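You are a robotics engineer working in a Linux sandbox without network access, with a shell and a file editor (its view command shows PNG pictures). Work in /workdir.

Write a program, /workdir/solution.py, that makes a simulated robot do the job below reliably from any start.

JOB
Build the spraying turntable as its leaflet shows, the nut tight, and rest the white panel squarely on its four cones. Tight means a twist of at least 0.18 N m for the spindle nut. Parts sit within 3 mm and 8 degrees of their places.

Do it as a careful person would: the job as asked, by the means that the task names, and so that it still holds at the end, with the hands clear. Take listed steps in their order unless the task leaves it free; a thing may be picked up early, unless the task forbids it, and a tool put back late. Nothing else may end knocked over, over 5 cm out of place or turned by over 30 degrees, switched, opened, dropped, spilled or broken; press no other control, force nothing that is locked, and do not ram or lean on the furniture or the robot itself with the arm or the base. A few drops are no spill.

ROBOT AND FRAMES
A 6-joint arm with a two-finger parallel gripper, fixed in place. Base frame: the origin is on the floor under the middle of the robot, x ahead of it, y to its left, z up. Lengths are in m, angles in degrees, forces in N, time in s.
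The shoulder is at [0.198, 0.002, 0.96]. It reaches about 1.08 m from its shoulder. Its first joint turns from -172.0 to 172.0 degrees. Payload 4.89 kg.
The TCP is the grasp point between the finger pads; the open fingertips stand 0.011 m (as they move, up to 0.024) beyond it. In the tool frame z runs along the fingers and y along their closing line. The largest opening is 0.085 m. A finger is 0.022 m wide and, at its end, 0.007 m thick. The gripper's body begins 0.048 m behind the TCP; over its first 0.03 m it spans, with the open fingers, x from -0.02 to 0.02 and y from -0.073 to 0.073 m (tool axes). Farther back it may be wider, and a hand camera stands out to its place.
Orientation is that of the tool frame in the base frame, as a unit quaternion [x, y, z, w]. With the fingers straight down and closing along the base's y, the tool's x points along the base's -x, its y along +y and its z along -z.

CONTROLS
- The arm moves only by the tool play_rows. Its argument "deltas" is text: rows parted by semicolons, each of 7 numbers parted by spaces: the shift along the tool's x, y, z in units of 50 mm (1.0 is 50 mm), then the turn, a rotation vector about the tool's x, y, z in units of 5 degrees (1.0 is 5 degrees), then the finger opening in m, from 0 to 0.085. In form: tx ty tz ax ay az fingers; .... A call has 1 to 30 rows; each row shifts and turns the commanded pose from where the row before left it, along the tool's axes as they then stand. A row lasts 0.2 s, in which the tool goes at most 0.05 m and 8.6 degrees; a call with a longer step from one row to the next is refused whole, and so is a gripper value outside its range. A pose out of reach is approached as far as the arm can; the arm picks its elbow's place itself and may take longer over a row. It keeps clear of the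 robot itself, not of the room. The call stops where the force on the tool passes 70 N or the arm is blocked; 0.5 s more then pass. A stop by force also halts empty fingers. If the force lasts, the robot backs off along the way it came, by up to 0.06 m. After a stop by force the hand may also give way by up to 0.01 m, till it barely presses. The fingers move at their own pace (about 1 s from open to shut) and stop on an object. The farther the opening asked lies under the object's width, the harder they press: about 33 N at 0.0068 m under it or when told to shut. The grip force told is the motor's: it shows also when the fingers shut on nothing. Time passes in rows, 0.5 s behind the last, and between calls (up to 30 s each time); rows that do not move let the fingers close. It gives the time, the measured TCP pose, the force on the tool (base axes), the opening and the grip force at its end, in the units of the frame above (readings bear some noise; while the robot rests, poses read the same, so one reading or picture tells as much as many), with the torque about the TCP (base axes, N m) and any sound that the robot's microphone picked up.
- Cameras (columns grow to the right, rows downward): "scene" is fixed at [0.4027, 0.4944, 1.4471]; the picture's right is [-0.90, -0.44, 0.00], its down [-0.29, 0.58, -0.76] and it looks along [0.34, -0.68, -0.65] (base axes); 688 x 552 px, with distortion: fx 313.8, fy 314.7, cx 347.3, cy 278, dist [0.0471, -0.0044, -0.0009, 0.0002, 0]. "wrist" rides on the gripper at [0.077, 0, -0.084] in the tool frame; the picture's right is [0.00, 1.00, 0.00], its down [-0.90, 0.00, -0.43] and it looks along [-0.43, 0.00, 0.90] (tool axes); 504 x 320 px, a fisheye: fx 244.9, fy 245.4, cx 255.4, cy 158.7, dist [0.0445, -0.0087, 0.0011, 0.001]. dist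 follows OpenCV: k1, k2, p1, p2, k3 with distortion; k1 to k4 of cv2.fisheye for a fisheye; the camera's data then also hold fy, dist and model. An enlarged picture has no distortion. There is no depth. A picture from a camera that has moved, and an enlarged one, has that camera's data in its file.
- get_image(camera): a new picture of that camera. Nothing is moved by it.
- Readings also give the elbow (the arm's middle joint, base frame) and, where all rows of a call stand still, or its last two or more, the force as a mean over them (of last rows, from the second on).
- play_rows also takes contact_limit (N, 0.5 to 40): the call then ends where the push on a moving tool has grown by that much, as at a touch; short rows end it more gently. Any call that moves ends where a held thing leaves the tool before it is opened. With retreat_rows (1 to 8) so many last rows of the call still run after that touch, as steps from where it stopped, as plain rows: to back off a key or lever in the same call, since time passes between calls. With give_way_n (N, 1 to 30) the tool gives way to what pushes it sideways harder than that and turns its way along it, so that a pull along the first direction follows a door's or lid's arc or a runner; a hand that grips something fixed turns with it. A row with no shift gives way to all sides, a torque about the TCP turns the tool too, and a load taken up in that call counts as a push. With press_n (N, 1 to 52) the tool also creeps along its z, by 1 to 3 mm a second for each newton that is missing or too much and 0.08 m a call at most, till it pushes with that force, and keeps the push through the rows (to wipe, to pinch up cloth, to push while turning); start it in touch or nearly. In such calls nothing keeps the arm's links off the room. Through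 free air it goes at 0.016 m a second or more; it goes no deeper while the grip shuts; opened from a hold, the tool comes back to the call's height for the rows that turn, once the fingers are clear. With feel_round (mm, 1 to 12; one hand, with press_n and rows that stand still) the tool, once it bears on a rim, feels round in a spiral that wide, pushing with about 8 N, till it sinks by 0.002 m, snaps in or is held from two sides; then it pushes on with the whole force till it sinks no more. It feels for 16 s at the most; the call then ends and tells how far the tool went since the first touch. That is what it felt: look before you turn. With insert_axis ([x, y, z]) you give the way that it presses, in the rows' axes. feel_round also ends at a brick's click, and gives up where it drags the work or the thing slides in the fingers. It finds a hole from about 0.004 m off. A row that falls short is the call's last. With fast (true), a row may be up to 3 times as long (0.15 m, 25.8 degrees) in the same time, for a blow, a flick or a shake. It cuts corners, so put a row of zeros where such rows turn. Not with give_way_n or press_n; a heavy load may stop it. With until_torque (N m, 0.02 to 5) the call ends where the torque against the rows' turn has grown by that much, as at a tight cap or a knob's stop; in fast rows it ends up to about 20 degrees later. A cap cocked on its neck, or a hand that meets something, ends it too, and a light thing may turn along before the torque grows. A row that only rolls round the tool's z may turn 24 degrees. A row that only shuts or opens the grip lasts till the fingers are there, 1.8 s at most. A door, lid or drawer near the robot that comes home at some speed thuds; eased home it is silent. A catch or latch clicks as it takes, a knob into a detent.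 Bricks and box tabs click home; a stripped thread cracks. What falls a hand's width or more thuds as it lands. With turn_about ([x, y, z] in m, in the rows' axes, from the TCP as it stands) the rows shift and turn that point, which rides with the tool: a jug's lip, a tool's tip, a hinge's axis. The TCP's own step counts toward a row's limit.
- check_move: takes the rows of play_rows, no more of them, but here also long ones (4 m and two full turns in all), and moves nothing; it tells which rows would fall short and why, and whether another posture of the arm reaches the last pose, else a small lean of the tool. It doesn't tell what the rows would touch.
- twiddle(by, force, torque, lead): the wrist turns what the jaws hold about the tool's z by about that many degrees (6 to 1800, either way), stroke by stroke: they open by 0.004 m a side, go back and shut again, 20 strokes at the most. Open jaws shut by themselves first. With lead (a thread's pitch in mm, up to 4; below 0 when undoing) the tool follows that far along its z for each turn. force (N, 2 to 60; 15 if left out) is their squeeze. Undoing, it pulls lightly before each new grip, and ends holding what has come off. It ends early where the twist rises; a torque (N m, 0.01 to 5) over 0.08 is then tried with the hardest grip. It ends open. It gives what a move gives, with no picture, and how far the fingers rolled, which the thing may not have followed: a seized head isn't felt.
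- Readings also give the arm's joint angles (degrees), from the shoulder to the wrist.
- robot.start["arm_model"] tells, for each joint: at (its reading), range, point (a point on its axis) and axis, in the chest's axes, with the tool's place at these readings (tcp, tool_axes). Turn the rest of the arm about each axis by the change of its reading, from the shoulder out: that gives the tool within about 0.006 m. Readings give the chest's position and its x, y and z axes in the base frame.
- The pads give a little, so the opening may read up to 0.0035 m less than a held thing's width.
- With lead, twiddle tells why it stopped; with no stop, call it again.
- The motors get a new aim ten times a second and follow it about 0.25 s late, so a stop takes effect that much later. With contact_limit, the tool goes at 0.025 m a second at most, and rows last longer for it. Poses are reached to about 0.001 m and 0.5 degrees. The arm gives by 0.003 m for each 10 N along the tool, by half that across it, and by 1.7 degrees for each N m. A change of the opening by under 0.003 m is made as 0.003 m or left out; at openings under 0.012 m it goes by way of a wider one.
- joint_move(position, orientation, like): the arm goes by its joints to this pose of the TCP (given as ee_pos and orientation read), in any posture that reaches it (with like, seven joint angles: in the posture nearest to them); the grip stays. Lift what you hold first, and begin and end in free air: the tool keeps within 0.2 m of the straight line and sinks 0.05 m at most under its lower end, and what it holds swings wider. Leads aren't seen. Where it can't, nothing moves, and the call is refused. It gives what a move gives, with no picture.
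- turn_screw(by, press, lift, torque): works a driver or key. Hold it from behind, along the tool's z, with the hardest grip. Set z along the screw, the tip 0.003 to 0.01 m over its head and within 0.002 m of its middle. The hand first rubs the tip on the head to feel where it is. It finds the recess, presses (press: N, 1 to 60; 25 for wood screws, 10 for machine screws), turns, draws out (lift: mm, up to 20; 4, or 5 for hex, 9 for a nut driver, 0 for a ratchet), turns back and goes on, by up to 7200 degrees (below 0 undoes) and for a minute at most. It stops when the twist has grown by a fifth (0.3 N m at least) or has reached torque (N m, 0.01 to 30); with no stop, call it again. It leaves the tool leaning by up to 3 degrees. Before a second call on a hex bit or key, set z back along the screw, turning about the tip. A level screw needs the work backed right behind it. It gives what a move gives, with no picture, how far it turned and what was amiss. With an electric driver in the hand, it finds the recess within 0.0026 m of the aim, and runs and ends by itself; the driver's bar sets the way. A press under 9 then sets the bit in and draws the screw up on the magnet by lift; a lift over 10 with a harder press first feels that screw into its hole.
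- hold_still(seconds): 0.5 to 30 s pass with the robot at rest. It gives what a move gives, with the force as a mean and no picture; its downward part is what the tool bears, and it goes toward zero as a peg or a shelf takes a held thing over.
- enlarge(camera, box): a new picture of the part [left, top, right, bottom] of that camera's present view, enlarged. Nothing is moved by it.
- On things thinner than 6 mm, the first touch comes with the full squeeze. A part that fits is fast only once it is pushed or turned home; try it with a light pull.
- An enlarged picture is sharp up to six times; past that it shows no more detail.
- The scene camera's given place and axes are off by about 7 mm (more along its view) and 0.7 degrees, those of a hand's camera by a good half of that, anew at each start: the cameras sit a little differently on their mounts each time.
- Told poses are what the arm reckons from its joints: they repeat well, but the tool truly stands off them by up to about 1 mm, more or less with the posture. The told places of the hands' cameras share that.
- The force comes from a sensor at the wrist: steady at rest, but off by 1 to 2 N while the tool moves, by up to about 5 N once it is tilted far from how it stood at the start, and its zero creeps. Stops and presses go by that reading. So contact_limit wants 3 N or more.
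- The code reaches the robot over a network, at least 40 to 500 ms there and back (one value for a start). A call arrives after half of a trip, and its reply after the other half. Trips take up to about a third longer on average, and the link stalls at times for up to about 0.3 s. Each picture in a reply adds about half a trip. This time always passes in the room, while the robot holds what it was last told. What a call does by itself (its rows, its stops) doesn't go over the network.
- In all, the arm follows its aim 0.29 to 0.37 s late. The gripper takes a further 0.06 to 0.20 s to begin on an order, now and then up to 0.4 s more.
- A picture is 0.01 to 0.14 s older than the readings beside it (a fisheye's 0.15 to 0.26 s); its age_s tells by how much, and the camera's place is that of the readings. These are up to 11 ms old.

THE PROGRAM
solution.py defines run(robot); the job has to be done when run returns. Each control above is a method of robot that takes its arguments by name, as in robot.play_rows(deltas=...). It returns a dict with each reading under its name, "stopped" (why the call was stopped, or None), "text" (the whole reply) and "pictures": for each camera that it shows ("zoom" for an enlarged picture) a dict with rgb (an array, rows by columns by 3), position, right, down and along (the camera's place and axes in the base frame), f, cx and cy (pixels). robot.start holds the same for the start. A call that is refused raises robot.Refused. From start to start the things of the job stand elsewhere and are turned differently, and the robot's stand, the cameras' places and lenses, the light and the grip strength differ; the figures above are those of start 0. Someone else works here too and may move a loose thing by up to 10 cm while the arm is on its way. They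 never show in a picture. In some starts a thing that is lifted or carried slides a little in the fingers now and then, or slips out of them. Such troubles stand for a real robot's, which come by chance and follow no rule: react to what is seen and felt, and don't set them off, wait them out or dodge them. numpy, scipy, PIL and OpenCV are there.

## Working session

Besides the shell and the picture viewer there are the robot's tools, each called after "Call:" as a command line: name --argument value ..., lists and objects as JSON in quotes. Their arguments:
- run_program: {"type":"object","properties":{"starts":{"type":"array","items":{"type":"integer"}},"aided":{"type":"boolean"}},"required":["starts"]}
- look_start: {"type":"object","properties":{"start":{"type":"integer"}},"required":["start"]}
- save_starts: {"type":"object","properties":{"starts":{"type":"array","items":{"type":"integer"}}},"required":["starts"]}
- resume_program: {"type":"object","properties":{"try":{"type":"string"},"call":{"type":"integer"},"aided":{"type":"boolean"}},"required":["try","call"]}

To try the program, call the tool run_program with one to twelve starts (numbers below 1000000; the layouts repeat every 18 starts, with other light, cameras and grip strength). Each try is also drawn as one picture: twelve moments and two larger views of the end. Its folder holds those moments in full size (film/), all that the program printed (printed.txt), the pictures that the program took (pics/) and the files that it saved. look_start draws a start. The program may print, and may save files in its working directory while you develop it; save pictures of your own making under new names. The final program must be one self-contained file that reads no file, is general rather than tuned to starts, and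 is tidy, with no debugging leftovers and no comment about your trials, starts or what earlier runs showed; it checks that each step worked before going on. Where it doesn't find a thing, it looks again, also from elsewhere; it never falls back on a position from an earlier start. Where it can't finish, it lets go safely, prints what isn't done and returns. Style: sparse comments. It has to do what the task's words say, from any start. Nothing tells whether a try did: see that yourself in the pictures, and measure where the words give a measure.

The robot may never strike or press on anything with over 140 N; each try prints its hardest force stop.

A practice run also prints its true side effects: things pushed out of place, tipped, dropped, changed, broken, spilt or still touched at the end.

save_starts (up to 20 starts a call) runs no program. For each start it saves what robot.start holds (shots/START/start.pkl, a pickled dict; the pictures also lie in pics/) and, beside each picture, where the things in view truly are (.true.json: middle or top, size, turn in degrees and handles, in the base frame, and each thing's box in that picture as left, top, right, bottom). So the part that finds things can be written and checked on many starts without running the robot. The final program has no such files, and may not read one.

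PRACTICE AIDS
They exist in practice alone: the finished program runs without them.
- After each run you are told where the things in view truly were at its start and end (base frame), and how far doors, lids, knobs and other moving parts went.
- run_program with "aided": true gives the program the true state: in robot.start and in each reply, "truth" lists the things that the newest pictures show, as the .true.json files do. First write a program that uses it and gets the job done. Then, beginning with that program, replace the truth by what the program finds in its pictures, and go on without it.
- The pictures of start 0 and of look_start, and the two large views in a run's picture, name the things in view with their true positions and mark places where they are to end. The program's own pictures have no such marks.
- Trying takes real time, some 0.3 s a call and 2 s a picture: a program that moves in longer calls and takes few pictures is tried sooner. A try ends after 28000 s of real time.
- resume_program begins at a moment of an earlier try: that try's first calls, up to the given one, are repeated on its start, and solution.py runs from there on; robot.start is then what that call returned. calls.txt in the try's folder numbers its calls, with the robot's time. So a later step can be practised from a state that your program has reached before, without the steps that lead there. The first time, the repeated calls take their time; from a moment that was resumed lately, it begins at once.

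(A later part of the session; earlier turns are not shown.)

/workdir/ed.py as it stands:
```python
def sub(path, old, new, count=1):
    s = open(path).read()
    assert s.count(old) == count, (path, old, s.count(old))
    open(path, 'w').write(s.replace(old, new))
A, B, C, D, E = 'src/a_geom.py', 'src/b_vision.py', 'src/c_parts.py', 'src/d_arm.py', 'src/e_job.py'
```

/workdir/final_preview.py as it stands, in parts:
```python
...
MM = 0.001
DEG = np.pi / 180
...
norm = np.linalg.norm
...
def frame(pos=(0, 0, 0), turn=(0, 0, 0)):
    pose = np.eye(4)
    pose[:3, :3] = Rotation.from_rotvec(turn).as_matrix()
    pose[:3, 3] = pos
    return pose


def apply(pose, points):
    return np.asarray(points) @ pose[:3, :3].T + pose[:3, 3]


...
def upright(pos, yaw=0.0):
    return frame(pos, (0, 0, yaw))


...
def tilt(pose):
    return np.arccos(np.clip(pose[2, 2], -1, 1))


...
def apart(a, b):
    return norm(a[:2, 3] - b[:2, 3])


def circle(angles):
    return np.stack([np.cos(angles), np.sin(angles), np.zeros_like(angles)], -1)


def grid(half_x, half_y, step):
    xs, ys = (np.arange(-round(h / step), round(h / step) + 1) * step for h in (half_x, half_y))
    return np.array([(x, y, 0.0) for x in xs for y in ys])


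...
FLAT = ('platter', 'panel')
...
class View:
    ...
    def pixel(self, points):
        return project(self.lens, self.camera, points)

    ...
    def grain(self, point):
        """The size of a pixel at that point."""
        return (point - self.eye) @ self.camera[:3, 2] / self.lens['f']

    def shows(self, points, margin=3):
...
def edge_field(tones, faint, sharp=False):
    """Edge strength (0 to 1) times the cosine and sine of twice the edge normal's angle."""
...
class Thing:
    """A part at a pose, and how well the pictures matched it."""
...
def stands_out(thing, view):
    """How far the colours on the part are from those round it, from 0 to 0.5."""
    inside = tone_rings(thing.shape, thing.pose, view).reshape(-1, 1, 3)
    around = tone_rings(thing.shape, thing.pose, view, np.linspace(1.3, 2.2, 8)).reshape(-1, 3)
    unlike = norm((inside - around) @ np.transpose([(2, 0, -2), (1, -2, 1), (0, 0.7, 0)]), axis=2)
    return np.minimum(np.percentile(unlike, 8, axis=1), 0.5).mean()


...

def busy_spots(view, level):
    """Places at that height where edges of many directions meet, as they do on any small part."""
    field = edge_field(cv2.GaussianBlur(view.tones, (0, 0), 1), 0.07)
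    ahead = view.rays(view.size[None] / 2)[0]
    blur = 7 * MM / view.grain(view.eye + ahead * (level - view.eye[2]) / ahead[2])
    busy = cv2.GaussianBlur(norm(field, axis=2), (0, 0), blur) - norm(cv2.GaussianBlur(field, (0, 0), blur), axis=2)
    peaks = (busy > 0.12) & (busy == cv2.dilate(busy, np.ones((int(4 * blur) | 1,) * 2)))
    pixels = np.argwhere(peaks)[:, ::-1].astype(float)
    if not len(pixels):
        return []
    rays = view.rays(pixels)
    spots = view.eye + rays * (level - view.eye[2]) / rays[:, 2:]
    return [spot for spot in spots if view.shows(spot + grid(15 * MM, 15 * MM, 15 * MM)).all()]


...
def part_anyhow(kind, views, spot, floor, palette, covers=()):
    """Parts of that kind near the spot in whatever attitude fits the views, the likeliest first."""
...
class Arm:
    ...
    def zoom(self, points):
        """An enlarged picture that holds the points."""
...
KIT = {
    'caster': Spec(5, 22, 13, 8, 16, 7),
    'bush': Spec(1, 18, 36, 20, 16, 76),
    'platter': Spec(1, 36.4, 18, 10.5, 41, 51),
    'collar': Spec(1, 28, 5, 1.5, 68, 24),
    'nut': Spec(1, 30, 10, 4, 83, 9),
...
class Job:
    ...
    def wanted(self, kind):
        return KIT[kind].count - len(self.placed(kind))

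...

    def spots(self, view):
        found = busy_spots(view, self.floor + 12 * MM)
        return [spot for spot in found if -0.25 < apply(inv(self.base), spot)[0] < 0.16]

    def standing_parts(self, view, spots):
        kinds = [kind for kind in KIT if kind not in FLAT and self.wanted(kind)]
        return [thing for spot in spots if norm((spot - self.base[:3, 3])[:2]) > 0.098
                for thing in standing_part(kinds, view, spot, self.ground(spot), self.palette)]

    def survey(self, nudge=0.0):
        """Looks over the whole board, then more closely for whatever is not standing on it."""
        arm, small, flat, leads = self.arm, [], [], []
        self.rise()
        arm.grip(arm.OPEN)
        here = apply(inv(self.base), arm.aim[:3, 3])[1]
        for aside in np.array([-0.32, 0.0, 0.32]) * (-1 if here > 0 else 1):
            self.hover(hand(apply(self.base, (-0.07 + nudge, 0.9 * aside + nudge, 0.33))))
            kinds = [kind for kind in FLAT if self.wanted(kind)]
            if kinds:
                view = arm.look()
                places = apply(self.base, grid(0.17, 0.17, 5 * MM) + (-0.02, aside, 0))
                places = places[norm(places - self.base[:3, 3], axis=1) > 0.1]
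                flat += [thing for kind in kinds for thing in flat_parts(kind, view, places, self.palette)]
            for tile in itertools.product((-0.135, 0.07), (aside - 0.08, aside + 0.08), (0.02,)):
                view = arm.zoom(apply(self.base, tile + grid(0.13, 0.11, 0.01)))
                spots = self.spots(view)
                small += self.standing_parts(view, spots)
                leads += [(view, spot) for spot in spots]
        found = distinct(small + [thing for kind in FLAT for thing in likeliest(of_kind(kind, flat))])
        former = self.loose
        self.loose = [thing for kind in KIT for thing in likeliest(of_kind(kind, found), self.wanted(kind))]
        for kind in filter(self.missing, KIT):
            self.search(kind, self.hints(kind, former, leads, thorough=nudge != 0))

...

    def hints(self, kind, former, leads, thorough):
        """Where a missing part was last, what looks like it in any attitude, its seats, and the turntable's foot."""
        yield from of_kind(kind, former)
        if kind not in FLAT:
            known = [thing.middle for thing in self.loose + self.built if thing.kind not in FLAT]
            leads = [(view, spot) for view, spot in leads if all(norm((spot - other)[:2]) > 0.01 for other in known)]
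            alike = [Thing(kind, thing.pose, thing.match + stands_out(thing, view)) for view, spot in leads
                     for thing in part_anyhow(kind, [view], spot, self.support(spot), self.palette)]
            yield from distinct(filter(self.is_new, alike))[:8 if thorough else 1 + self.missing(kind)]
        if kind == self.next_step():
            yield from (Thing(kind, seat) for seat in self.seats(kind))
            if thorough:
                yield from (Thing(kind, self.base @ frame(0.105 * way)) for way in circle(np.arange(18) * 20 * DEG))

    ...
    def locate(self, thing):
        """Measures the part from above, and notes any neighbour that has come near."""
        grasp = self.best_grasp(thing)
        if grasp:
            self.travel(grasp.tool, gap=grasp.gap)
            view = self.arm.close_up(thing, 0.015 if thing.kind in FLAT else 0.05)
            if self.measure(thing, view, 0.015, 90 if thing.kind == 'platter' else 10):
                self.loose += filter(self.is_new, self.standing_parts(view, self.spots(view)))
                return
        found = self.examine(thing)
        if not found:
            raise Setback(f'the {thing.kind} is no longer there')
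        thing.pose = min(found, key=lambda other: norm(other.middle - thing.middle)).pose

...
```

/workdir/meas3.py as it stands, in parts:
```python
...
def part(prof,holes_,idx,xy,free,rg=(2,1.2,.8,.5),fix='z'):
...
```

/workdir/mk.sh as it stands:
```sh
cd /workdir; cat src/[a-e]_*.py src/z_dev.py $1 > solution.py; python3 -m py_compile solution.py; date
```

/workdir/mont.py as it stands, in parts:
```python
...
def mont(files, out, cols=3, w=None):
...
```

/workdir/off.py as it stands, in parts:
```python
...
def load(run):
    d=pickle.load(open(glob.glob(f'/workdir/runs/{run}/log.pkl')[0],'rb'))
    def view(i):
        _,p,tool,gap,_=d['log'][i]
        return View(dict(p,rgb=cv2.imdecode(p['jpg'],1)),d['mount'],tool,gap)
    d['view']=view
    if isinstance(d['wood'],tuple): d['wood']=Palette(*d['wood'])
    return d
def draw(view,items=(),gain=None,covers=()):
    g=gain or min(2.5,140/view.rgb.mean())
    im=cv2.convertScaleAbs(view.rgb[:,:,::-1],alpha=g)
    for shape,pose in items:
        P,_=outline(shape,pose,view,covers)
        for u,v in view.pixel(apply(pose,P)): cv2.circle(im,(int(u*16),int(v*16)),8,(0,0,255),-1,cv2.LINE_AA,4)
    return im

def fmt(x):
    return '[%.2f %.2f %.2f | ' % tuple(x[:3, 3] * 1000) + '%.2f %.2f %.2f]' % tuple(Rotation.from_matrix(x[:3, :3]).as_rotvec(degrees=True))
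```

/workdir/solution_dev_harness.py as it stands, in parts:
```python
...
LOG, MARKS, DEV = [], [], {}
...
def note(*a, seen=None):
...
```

```bash
cd /workdir && grep -n "LOST" runs/022_start31/notes.txt; awk '/LOST/{p=1} p' runs/022_start31/notes.txt | grep -v " check " | cut -c1-150 | head -120
```

```text
64: 224.4 LOST [] [562.7 -210.8 841.2 | -0.4 -179.3 0.2] 
 224.4 LOST [] [562.7 -210.8 841.2 | -0.4 -179.3 0.2] 
 224.4 SETBACK the caster slipped out 
 246.5 survey 
    bush [454.4 -136.5 749.6 | 0.0 0.0 0.0] 0.71 
    platter [625.3 42.4 748.9 | 0.0 0.0 35.2] 0.59 
    collar [673.9 -116.9 749.5 | 0.0 0.0 0.0] 0.79 
    nut [448.1 63.7 749.8 | 0.0 0.0 0.0] 0.66 
    cone [530.6 -499.3 748.6 | 0.0 0.0 0.0] 0.78 
    cone [610.8 -441.5 748.9 | 0.0 0.0 0.0] 0.67 
    cone [660.1 -363.0 748.5 | 0.0 0.0 0.0] 0.59 
    panel [706.7 -477.2 748.9 | 0.0 0.0 93.3] 0.77 
 260.9 examine 
 260.9 examine 
 260.9 hints 36 
    caster [609.5 42.5 793.8 | -7.4 139.6 2.7] 0.78 
    caster [556.6 -214.5 792.5 | -27.8 144.6 8.3] 0.77 
    caster [386.7 -635.6 750.3 | 58.6 60.6 -73.3] 0.72 
    caster [397.6 48.7 750.2 | 104.6 1.0 -145.4] 0.70 
    caster [646.2 -234.9 773.2 | 68.5 39.3 -104.3] 0.61 
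    caster [676.7 -547.9 759.0 | -1.8 67.5 2.6] 0.61 
 302.3 examine 
    caster [626.8 43.5 772.5 | -179.4 5.3 10.3] 0.40 
    caster [617.1 43.4 791.8 | 29.8 170.9 -1.7] 0.31 
    caster [612.1 66.1 789.0 | 26.6 17.7 -110.5] 0.22 #24 v64
 302.3 examine #25 v65
 321.6 examine 
 321.6 examine 
 340.4 examine 
 340.4 examine 
 358.9 examine 
    cone [698.6 -361.7 748.3 | 0.0 0.0 0.0] 0.68 
    cone [693.2 -358.8 756.8 | 31.4 107.2 -21.7] 0.28 #26 v70
 358.9 examine #27 v71
 381.0 survey 
    bush [454.4 -136.3 749.5 | 0.0 0.0 0.0] 0.73 
    platter [625.9 42.7 748.9 | 0.0 0.0 71.7] 0.69 
    collar [673.8 -116.2 749.4 | 0.0 0.0 0.0] 0.77 
    nut [448.0 63.9 749.5 | 0.0 0.0 0.0] 0.68 
    cone [530.3 -499.4 748.9 | 0.0 0.0 0.0] 0.86 
    cone [610.7 -440.2 748.4 | 0.0 0.0 0.0] 0.65 
    cone [659.9 -363.2 748.3 | 0.0 0.0 0.0] 0.61 
    panel [706.8 -477.5 748.9 | 0.0 0.0 93.2] 0.80 
 381.0 hints 33 
    caster [751.0 -414.9 770.4 | 154.1 4.1 -90.0] 0.74 
    caster [617.7 44.7 794.2 | 70.2 126.8 -24.1] 0.73 
    caster [558.8 -212.3 770.3 | -0.7 5.3 15.0] 0.70 
    caster [709.5 -394.9 768.0 | -91.1 86.7 56.0] 0.66 
    caster [685.0 -397.2 765.6 | -90.3 85.2 57.4] 0.51 
    caster [622.4 -268.6 771.7 | -36.8 45.1 72.1] 0.47 
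 425.8 examine 
    caster [739.6 -408.3 772.7 | 77.4 91.3 -51.2] 0.28 
    caster [755.3 -406.9 751.7 | 140.8 4.0 -108.8] 0.22 #28 v87
 425.8 examine #29 v88
 445.0 examine 
    caster [624.3 43.1 751.7 | -0.4 11.3 4.3] 0.38 
    caster [636.2 34.4 778.3 | -85.0 32.7 114.7] 0.30 
    caster [610.9 67.0 793.0 | 30.4 26.4 -94.6] 0.29 #30 v89
 445.0 examine #31 v90
 463.7 examine 
 463.7 examine 
 482.3 examine 
    caster [693.3 -384.7 795.8 | -86.6 82.4 60.1] 0.36 
    caster [690.6 -371.0 772.1 | -24.0 85.5 24.9] 0.26 
    caster [722.8 -415.3 753.3 | -74.7 73.1 67.2] 0.21 
    caster [702.0 -380.6 787.8 | 43.2 85.0 -41.3] 0.20 #32 v93
 482.3 examine #33 v94
 501.7 examine 
    caster [683.3 -383.2 801.7 | -87.0 82.0 60.4] 0.38 
    caster [685.5 -380.5 766.9 | -40.9 59.8 60.0] 0.33 
    caster [686.0 -417.3 752.8 | -75.4 74.1 66.4] 0.31 
    caster [693.7 -376.1 758.2 | 73.0 73.4 -66.4] 0.23 #34 v95
 501.7 examine #35 v96
 520.9 examine 
    caster [613.5 -274.2 788.2 | -31.3 51.2 57.4] 0.29 
    caster [611.3 -255.9 811.2 | -22.3 92.9 20.5] 0.25 
    caster [618.6 -281.2 763.5 | -21.3 109.1 14.7] 0.21 #36 v97
 520.9 examine #37 v98
 540.2 examine 
    caster [691.9 -537.5 755.7 | 72.8 78.6 -61.4] 0.28 
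    caster [661.7 -537.9 755.5 | -2.0 77.2 2.5] 0.24 #38 v99
 540.2 examine #39 v100
 559.9 examine 
    caster [456.9 -660.5 748.3 | -137.3 0.4 116.1] 0.35 
    caster [430.6 -648.1 779.7 | -0.1 81.0 0.1] 0.28 
    caster [433.3 -654.1 762.9 | -0.0 80.9 0.0] 0.27 #40 v101
 559.9 examine #41 v102
 579.7 examine 
 579.7 examine 
 597.5 examine 
    caster [695.4 -235.7 754.1 | -6.0 88.8 6.1] 0.24 
    caster [715.6 -262.2 756.3 | -120.7 9.1 124.7] 0.22 #42 v105
 597.5 examine #43 v106
 617.1 examine 
    caster [704.9 -200.9 752.3 | 102.1 26.6 -117.7] 0.22 
    caster [714.7 -226.9 755.0 | 117.1 11.6 -125.1] 0.22 #44 v107
 617.1 examine #45 v108
 636.6 examine 
    caster [692.8 -178.4 772.0 | 74.4 14.1 -142.0] 0.21 
    caster [683.9 -176.8 741.5 | 76.9 30.0 -118.6] 0.20 #46 v109
 636.6 examine #47 v110
 656.2 examine 
    caster [642.5 -124.4 806.1 | 68.5 128.0 -23.3] 0.20 #48 v111
 656.2 examine #49 v112
 675.1 examine 
 675.1 examine 
 693.9 examine 
 693.9 examine 
 712.9 examine 
 712.9 examine 
 732.0 examine 
    caster [520.2 -198.0 739.8 | 12.6 52.0 -25.3] 0.21 #50 v119
 732.0 examine #51 v120
 750.7 examine 
    caster [512.2 -210.2 747.8 | 8.7 51.5 -17.9] 0.22 #52 v121
 750.7 examine #53 v122
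 769.4 examine 
    caster [503.6 -254.3 747.9 | -3.1 57.6 5.7] 0.22 #54 v123
 769.4 examine #55 v124
 788.3 examine 
    caster [492.7 -283.4 786.3 | -16.7 61.1 27.4] 0.24 
```

View /workdir/runs/022_start31/film.png

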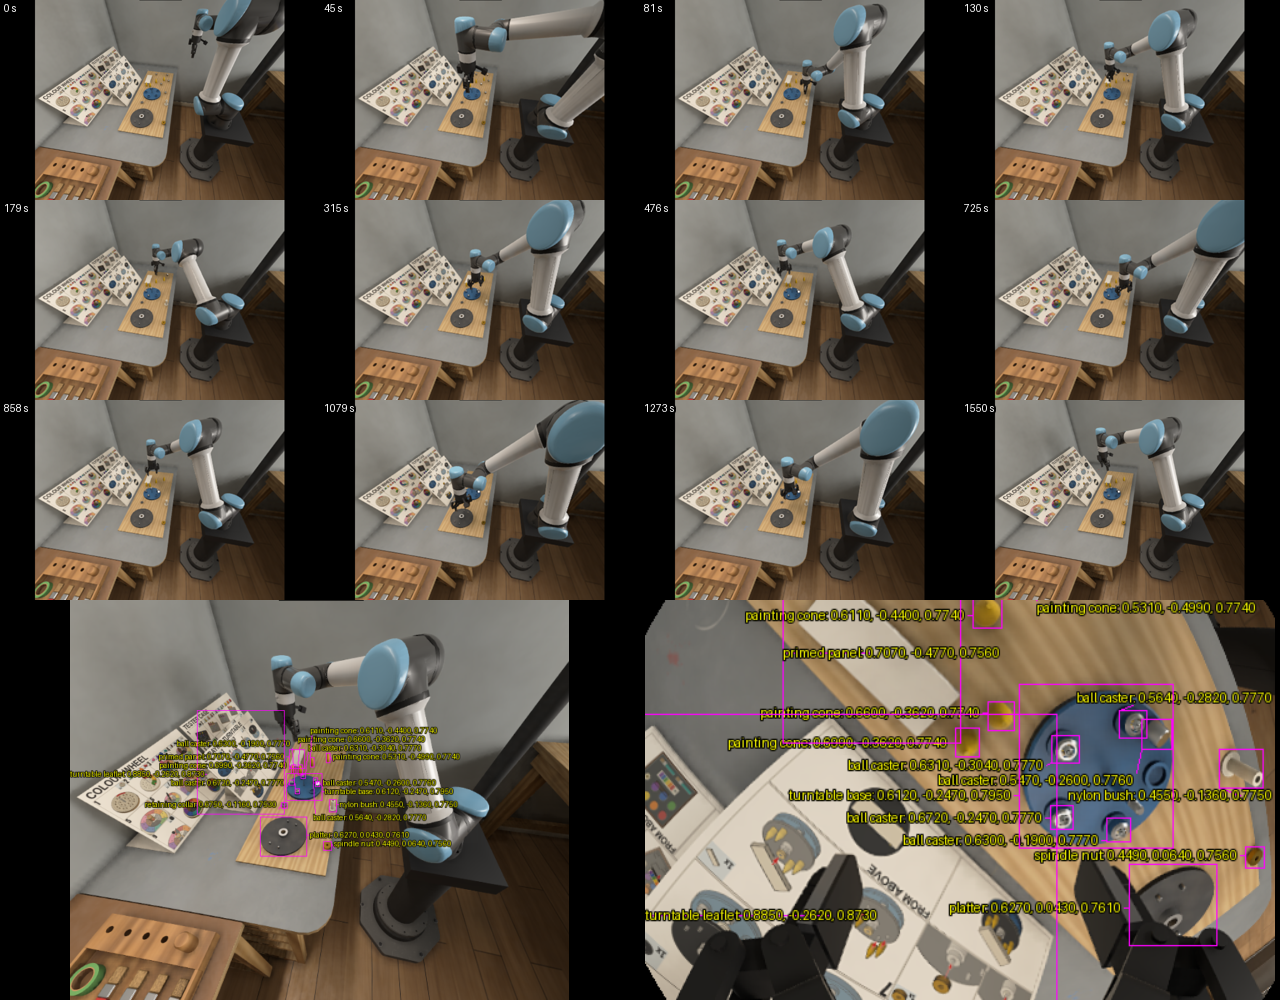

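```bash
cd /workdir && cat off.py && cat mont.py && awk '$1>195 && $1<225' runs/022_start31/notes.txt | cut -c1-170 && cat > t30.py <<'EOF'
from off import *
d = load('022_start31')
ims = [d['view'](i).rgb for i in (62, 63, 66, 67, 68, 69)]
print([im.shape for im in ims])
h = 420
ims = [cv2.resize(im, (int(im.shape[1] * h / im.shape[0]), h)) for im in ims]
rows = [np.hstack(ims[:3]), np.hstack(ims[3:])]
w = max(r.shape[1] for r in rows)
cv2.imwrite('v.png', np.vstack([np.pad(r, ((0, 0), (0, w - r.shape[1]), (0, 0))) for r in rows])[:, :, ::-1])
EOF
python3 t30.py
```

```text
import pickle, glob, sys, time
from mont import mont
import numpy as np
np.set_printoptions(suppress=True, precision=2, linewidth=200)
for f in sorted(glob.glob('/workdir/src/[abcd]_*.py')): exec(open(f).read())
def load(run):
    d=pickle.load(open(glob.glob(f'/workdir/runs/{run}/log.pkl')[0],'rb'))
    def view(i):
        _,p,tool,gap,_=d['log'][i]
        return View(dict(p,rgb=cv2.imdecode(p['jpg'],1)),d['mount'],tool,gap)
    d['view']=view
    if isinstance(d['wood'],tuple): d['wood']=Palette(*d['wood'])
    return d
def draw(view,items=(),gain=None,covers=()):
    g=gain or min(2.5,140/view.rgb.mean())
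    im=cv2.convertScaleAbs(view.rgb[:,:,::-1],alpha=g)
    for shape,pose in items:
        P,_=outline(shape,pose,view,covers)
        for u,v in view.pixel(apply(pose,P)): cv2.circle(im,(int(u*16),int(v*16)),8,(0,0,255),-1,cv2.LINE_AA,4)
    return im

def fmt(x):
    return '[%.2f %.2f %.2f | ' % tuple(x[:3, 3] * 1000) + '%.2f %.2f %.2f]' % tuple(Rotation.from_matrix(x[:3, :3]).as_rotvec(degrees=True))
import sys, cv2, numpy as np
def mont(files, out, cols=3, w=None):
    ims=[cv2.imread(f) if isinstance(f,str) else f for f in files]
    if w: ims=[cv2.resize(i,(w,int(i.shape[0]*w/i.shape[1])),interpolation=cv2.INTER_AREA if i.shape[1]>w else cv2.INTER_CUBIC) for i in ims]
    H=max(i.shape[0] for i in ims); W=max(i.shape[1] for i in ims)
    rows=(len(ims)+cols-1)//cols
    M=np.zeros((rows*H,cols*W,3),np.uint8)
    for k,i in enumerate(ims):
        M[k//cols*H:k//cols*H+i.shape[0],k%cols*W:k%cols*W+i.shape[1]]=i
    cv2.imwrite(out,M)
if __name__=='__main__':
    mont(sys.argv[4:],sys.argv[1],int(sys.argv[2]),int(sys.argv[3]) or None)
 195.7 down (0.09 -0.16 -0.54) [0.5, 0.1, 0.6] 
 198.7 sits caster (-0.14 -0.02 0.01) 0.1374 0.8562 #20 v43
 198.7 check every row is in reach 
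 205.5 measure caster [505.2 -605.0 749.2 | 0.0 0.0 0.0] 0.789 (-0.51 0.25 -0.02) #21 v44
 205.5 check every row is in reach 
 208.5 measure caster [505.3 -604.7 749.0 | 0.0 0.0 0.0] 0.8161 (0.07 0.38 -0.14) #22 v45
 217.8 gripped 0.0216 30.8 [-0.1, 0.3, 0.7] [505.8 -605.2 780.9 | -0.4 -179.7 -0.4] (0.49 -0.53 -0.12) 0.022 0.036 [0.0 0.0 32.0 | 0.0 180.0 0.0] 
 217.8 hold [0.1 -0.2 31.9 | 0.4 179.7 0.4] (0.15 -0.64 -0.03) 0.7746 #23 v46
 222.7 STOPPED ['stopped in row 15: the held thing left the tool; the commanded pose is now the measured one'] 0.0105 
 224.4 LOST [] [562.7 -210.8 841.2 | -0.4 -179.3 0.2] 
 224.4 SETBACK the caster slipped out 
[(504, 504, 3), (504, 504, 3), (504, 504, 3), (504, 504, 3), (504, 504, 3), (504, 504, 3)]
```

View /workdir/v.png

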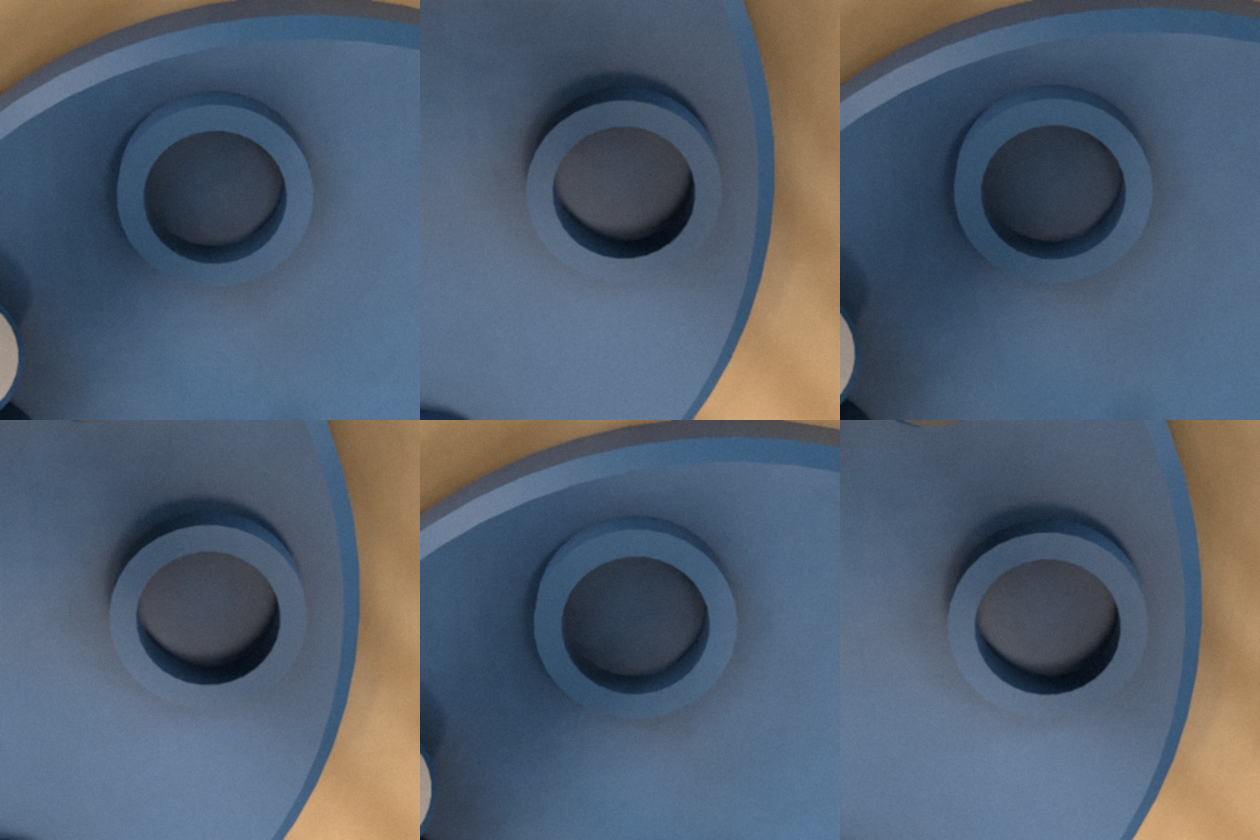

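```bash
cd /workdir && cat > t31.py <<'EOF'
from off import *
d = load('022_start31')
base = d['base']; fl = base[2, 3]
P = np.array([0.547, -0.26, 0.776])
ims = []
for i in range(47, len(d['log'])):
    v = d['view'](i)
    if v.shows(P[None], 30).all():
        sp = busy_spots(v, fl + 0.012)
        dist = min([norm(v.pixel(s[None]) - v.pixel(P[None])) * v.grain(P) for s in sp] or [1])
        print(i, v.size, '%.2f mm/px' % (v.grain(P) * 1000), 'nearest spot %.1f' % (dist * 1000))
        if len(ims) < 8:
            im = draw(v)
            for s in sp:
                u = v.pixel(s[None])[0]; cv2.circle(im, (int(u[0]), int(u[1])), 4, (0, 0, 255), -1)
            cv2.putText(im, str(i), (5, 25), 0, 0.9, (255, 255, 0), 2)
            ims.append(im)
mont(ims, 'v.png', 4, 380)
EOF
python3 t31.py
```

```text
47 [504 320] 1.55 mm/px nearest spot 7.9
52 [504 320] 1.55 mm/px nearest spot 6.4
53 [504 504] 0.53 mm/px nearest spot 25.6
54 [504 504] 0.54 mm/px nearest spot 53.7
57 [504 320] 1.54 mm/px nearest spot 7.9
72 [504 320] 1.47 mm/px nearest spot 8.0
77 [504 320] 1.48 mm/px nearest spot 11.3
78 [504 504] 0.52 mm/px nearest spot 25.2
79 [504 504] 0.51 mm/px nearest spot 48.8
82 [504 320] 1.48 mm/px nearest spot 8.6
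143 [504 320] 1.61 mm/px nearest spot 7.7
148 [504 320] 1.62 mm/px nearest spot 7.4
149 [504 504] 0.60 mm/px nearest spot 25.2
150 [504 504] 0.65 mm/px nearest spot 54.5
153 [504 320] 1.62 mm/px nearest spot 3.7
```

View /workdir/v.png

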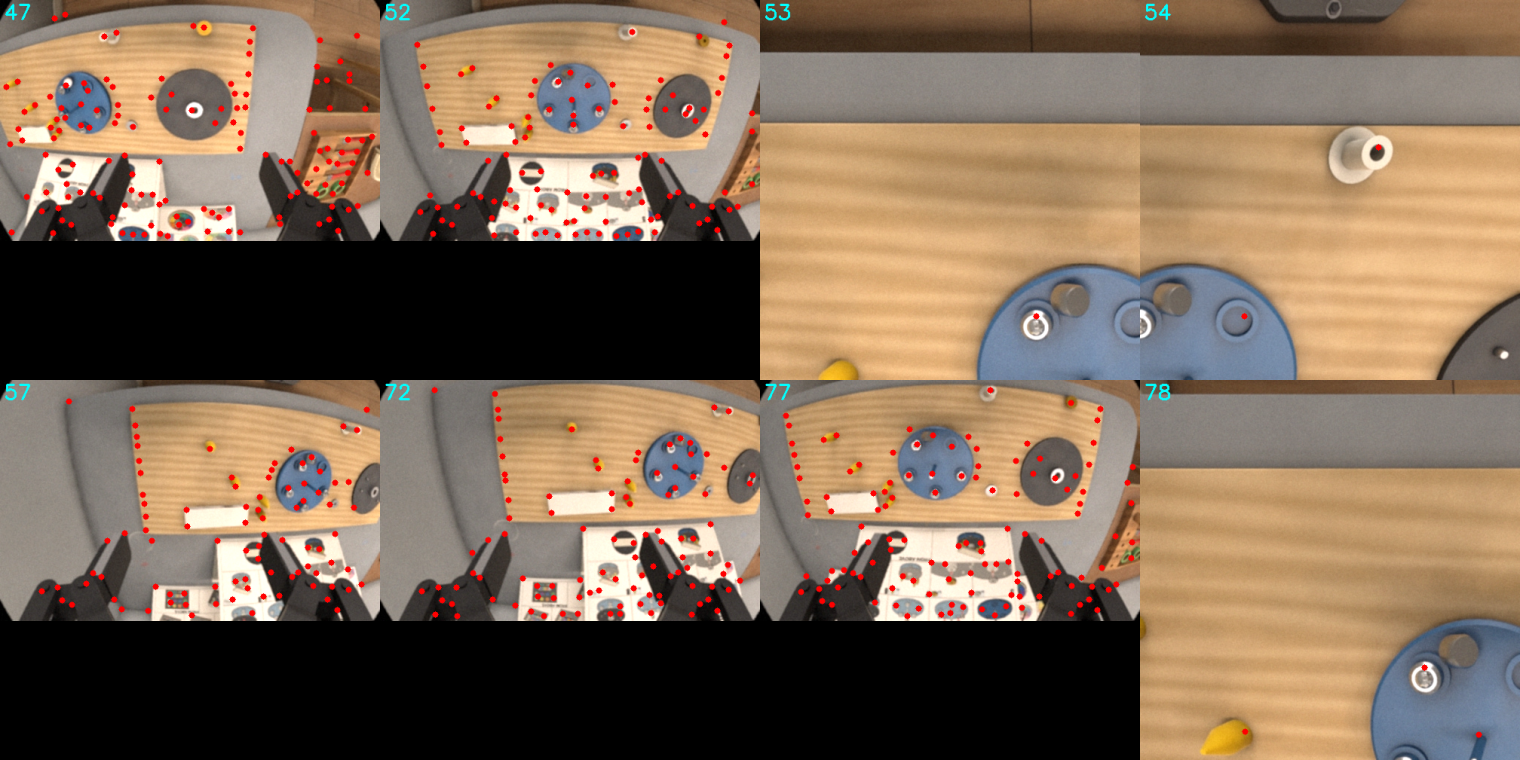

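```bash
cd /workdir && cat > e2.py <<'EOF'
from ed import *
sub(C, '''def busy_spots(view, level):
    """Places at that height where edges of many directions meet, as they do on any small part."""
    field = edge_field(cv2.GaussianBlur(view.tones, (0, 0), 1), 0.07)
''', '''def busy_spots(view, level, known=()):
    """Places at that height where edges of many directions meet, as they do on any small part, `known` ones aside."""
    field = edge_field(cv2.GaussianBlur(view.tones, (0, 0), 1), 0.07)
    for thing in known:
        hull = cv2.convexHull(view.pixel(thing.skin).round().astype(np.int32))
        cv2.polylines(field, [hull], True, (0, 0), 7)
        if thing.kind not in FLAT:
            cv2.fillConvexPoly(field, hull, (0, 0))
''')
EOF
python3 e2.py && cat > t32.py <<'EOF'
from off import *
d = load('022_start31')
base = d['base']; fl = base[2, 3]
P = np.array([0.547, -0.26, 0.776])
known = [Thing('caster', upright((x, y, fl + 0.016))) for x, y in [(0.630, -0.305), (0.563, -0.283), (0.671, -0.248), (0.629, -0.191)]]
for i in (53, 54, 55, 78, 79, 149, 150):
    v = d['view'](i)
    sp = busy_spots(v, fl + 0.012, known)
    dist = [norm(v.pixel(s[None]) - v.pixel(P[None])) * v.grain(P) for s in sp]
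    print(i, np.array(dist) * 1000)
    for s, q in zip(sp, dist):
        if q < 0.02:
            t0 = time.time()
            for t in part_anyhow('caster', [v], s, fl + 0.016, d['wood']):
                print('   ', fmt(t.pose), t.middle * 1000, '%.0f %.2f %.2f' % (tilt(t.pose) / DEG, t.match, stands_out(t, v)), '%.1fs' % (time.time() - t0))
EOF
python3 t32.py; for r in runs/01[0-6]_* runs/02[01]_*; do grep -H -B1 "LOST" $r/notes.txt 2>/dev/null | grep STOPPED | cut -c1-90; done
```

```text
53 [10.09]
    [545.52 -253.31 785.29 | 99.78 109.81 -34.17] [ 546.25 -260.93  775.41] 142 0.72 0.42 1.8s
    [560.07 -282.28 790.35 | 20.80 170.41 -1.52] [ 561.83 -282.72  777.99] 172 0.69 0.46 1.8s
54 [183.96  53.73]
55 [164.11  53.76  84.09 121.53  88.58 158.6  137.47 164.5  181.89 219.92 186.06 223.51]
78 [ 10.86 157.1   58.14]
    [545.06 -253.07 785.77 | 98.23 111.08 -33.49] [ 546.   -260.65  775.87] 142 0.67 0.43 1.8s
    [560.73 -281.16 790.36 | 88.32 149.24 -5.82] [ 561.52 -282.59  777.97] 172 0.66 0.47 1.8s
79 [184.55  10.54  48.82  58.38]
    [545.21 -253.08 785.90 | 98.64 111.03 -33.43] [ 546.1  -260.63  775.98] 143 0.69 0.43 1.7s
    [560.92 -281.13 790.19 | 84.27 151.77 -5.32] [ 561.75 -282.47  777.79] 173 0.63 0.29 1.7s
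149 [231.53 224.07 196.45   9.95   9.63  55.46]
    [545.69 -252.63 784.96 | 100.76 108.29 -35.21] [ 546.25 -260.39  775.18] 141 0.76 0.45 1.6s
    [545.73 -252.61 784.83 | 100.74 108.29 -35.22] [ 546.29 -260.38  775.05] 141 0.76 0.45 1.7s
    [559.56 -282.75 789.49 | -9.42 168.68 0.91] [ 561.95 -282.49  777.23] 169 0.75 0.43 1.7s
150 [254.83 231.49 217.93 185.25   9.89  54.47 235.28]
    [545.90 -252.59 784.47 | 100.99 108.13 -35.28] [ 546.43 -260.35  774.69] 141 0.79 0.44 1.5s
runs/011_start10/notes.txt- 164.2 STOPPED ['stopped in row 4: the held thing left the tool
runs/011_start10/notes.txt- 432.6 STOPPED ['stopped in row 4: the held thing left the tool
runs/011_start15/notes.txt- 155.7 STOPPED ['heard: thud', 'stopped in row 4: the held thin
runs/012_start14/notes.txt-  92.4 STOPPED ['stopped in row 10: the held thing left the too
runs/012_start17/notes.txt- 178.9 STOPPED ['stopped in row 4: the held thing left the tool
runs/013_start20/notes.txt- 163.1 STOPPED [] 0.0108 
runs/013_start20/notes.txt- 252.6 STOPPED ['heard: thud', 'stopped in row 7: the held thin
runs/013_start20/notes.txt- 366.5 STOPPED [] 0.0108 
runs/013_start20/notes.txt- 713.8 STOPPED ['stopped in row 4: the held thing left the tool
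runs/013_start20/notes.txt- 769.0 STOPPED [] 0.0108 
runs/013_start22/notes.txt-  95.1 STOPPED [] 0.0108 
runs/013_start22/notes.txt- 261.3 STOPPED [] 0.0108 
runs/013_start22/notes.txt- 444.6 STOPPED [] 0.0104 
runs/013_start22/notes.txt- 573.8 STOPPED [] 0.0108 
runs/013_start22/notes.txt- 840.3 STOPPED [] 0.0108 
runs/013_start23/notes.txt-  99.0 STOPPED [] 0.0115 
runs/013_start23/notes.txt- 217.4 STOPPED ['stopped in row 4: the held thing left the tool
runs/013_start23/notes.txt- 450.1 STOPPED ['stopped in row 7: the held thing left the tool
runs/013_start23/notes.txt- 585.2 STOPPED [] 0.0105 
runs/013_start23/notes.txt- 688.7 STOPPED [] 0.0111 
runs/013_start25/notes.txt- 163.0 STOPPED [] 0.0112 
runs/013_start25/notes.txt- 384.8 STOPPED [] 0.0112 
runs/013_start25/notes.txt- 503.9 STOPPED [] 0.0112 
runs/013_start25/notes.txt- 675.7 STOPPED [] 0.0105 
runs/013_start25/notes.txt- 984.9 STOPPED ['heard: thud', 'stopped in row 4: the held thin
runs/013_start25/notes.txt-1312.4 STOPPED [] 0.0112 
runs/013_start29/notes.txt- 185.4 STOPPED [] 0.0117 
runs/013_start29/notes.txt- 341.1 STOPPED [] 0.0112 
runs/013_start29/notes.txt- 455.6 STOPPED [] 0.0112 
runs/013_start29/notes.txt- 912.7 STOPPED ['hardest press of base, trunk or arm so far: 79
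runs/013_start29/notes.txt-1310.0 STOPPED ['hardest press of base, trunk or arm so far: 79
runs/013_start32/notes.txt- 137.9 STOPPED [] 0.0104 
runs/013_start32/notes.txt- 423.6 STOPPED [] 0.0104 
runs/013_start32/notes.txt- 575.2 STOPPED [] 0.0104 
runs/013_start32/notes.txt- 798.9 STOPPED [] 0.0104 
runs/013_start32/notes.txt-1329.2 STOPPED [] 0.0104 
runs/020_start35/notes.txt- 303.8 STOPPED ['stopped in row 4: the held thing left the tool
runs/020_start41/notes.txt- 175.2 STOPPED ['stopped in row 3: the held thing left the tool
runs/020_start41/notes.txt- 355.3 STOPPED ['heard: thud', 'stopped in row 6: the held thin
runs/021_start46/notes.txt- 165.4 STOPPED ['stopped in row 3: the held thing left the tool
runs/021_start46/notes.txt- 467.7 STOPPED ['stopped in row 3: the held thing left the tool
runs/021_start47/notes.txt- 159.5 STOPPED ['stopped in row 7: the held thing left the tool
runs/021_start48/notes.txt- 658.2 STOPPED ['heard: thud', 'stopped in row 1: the held thin
runs/021_start55/notes.txt- 624.8 STOPPED ['heard: thud', 'stopped in row 4: the held thin
```

```bash
cd /workdir && cat > e3.py <<'EOF'
from ed import *
sub(E, '''    def spots(self, view):
        found = busy_spots(view, self.floor + 12 * MM)
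''', '''    def spots(self, view, known=()):
        found = busy_spots(view, self.floor + 12 * MM, known)
''')
sub(E, '''    def standing_parts(self, view, spots):
        kinds = [kind for kind in KIT if kind not in FLAT and self.wanted(kind)]
        return [thing for spot in spots if norm''', '''    def standing_parts(self, view):
        kinds = [kind for kind in KIT if kind not in FLAT and self.wanted(kind)]
        return [thing for spot in self.spots(view) if norm''')
sub(E, "arm, small, flat, leads = self.arm, [], [], []", "arm, small, flat, tiles = self.arm, [], [], []")
sub(E, '''                view = arm.zoom(apply(self.base, tile + grid(0.13, 0.11, 0.01)))
                spots = self.spots(view)
                small += self.standing_parts(view, spots)
                leads += [(view, spot) for spot in spots]
''', '''                tiles.append(arm.zoom(apply(self.base, tile + grid(0.13, 0.11, 0.01))))
                small += self.standing_parts(tiles[-1])
''')
sub(E, "self.hints(kind, former, leads, thorough=nudge != 0)", "self.hints(kind, former, tiles, thorough=nudge != 0)")
sub(E, "def hints(self, kind, former, leads, thorough):", "def hints(self, kind, former, views, thorough):")
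sub(E, '''            known = [thing.middle for thing in self.loose + self.built if thing.kind not in FLAT]
            leads = [(view, spot) for view, spot in leads if all(norm((spot - other)[:2]) > 0.01 for other in known)]
''', '''            leads = [(view, spot) for view in views for spot in self.spots(view, self.loose + self.built)]
''')
sub(E, "self.standing_parts(view, self.spots(view))", "self.standing_parts(view)")
EOF
python3 e3.py && cat > x_drop2.tpl <<'EOF'


# ---- practice harness: drops parts over the turntable on purpose
DROP_KINDS, DROP_P, DROP_MAX, LAST = __ARGS__
class Clumsy:
    def __init__(self, robot):
        self._robot, self.radius, self.count = robot, None, Counter()
        self.rng = np.random.default_rng(int(robot.start['pictures']['wrist']['rgb'].sum()) % 100003)
    def __getattr__(self, name):
        return getattr(self._robot, name)
    def play_rows(self, deltas, **options):
        job = DEV['job']
        if self.radius is None or options or not job.held:
            self.radius = None
            return self._robot.play_rows(deltas=deltas, **options)
        rows = [row.split() for row in deltas.split(';')]
        pose, at = job.arm.aim, None
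        for k, row in enumerate(rows):
            v = np.array(row, float)
            pose = pose @ frame(v[:3] * 0.05, v[3:6] * 5 * DEG)
            if apart(pose, job.base) < self.radius:
                at = k
                break
        if at is None:
            return self._robot.play_rows(deltas=deltas)
        gap = rows[0][6]
        for row in rows[max(0, at - 1):]:
            row[6] = '%.4f' % min(0.085, float(gap) + 0.018)
        note('DROP', job.held.kind, at, len(rows), self.radius)
        self.count[job.held.kind] += 1
        self.radius = None
        self._robot.play_rows(deltas='; '.join(' '.join(row) for row in rows[:at + 3]))
        self._robot.hold_still(seconds=0.5)
        reply = dict(self._robot.play_rows(deltas='0 0 0 0 0 0 ' + gap), stopped='the held thing left the tool')
        return reply
_pick = Job.pick
def _clumsy_pick(self, thing):
    if not _pick(self, thing):
        return False
    r = self.robot
    if thing.kind in DROP_KINDS and r.count[thing.kind] < DROP_MAX and tilt(thing.pose) < DEG and r.rng.random() < DROP_P:
        r.radius = r.rng.uniform(0.062 if thing.kind in ('caster', 'cone') else 0.02, 0.16)
    return True
Job.pick = _clumsy_pick
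_next = Job.next_step
Job.next_step = lambda self: None if LAST and not self.wanted(LAST) else _next(self)
_run2 = run
def run(robot):
    _run2(Clumsy(robot))
EOF
sed "s/__ARGS__/('caster',), 0.8, 3, 'caster'/" x_drop2.tpl > x_drop.py && sh mk.sh x_drop.py
```

```text
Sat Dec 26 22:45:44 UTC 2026
```

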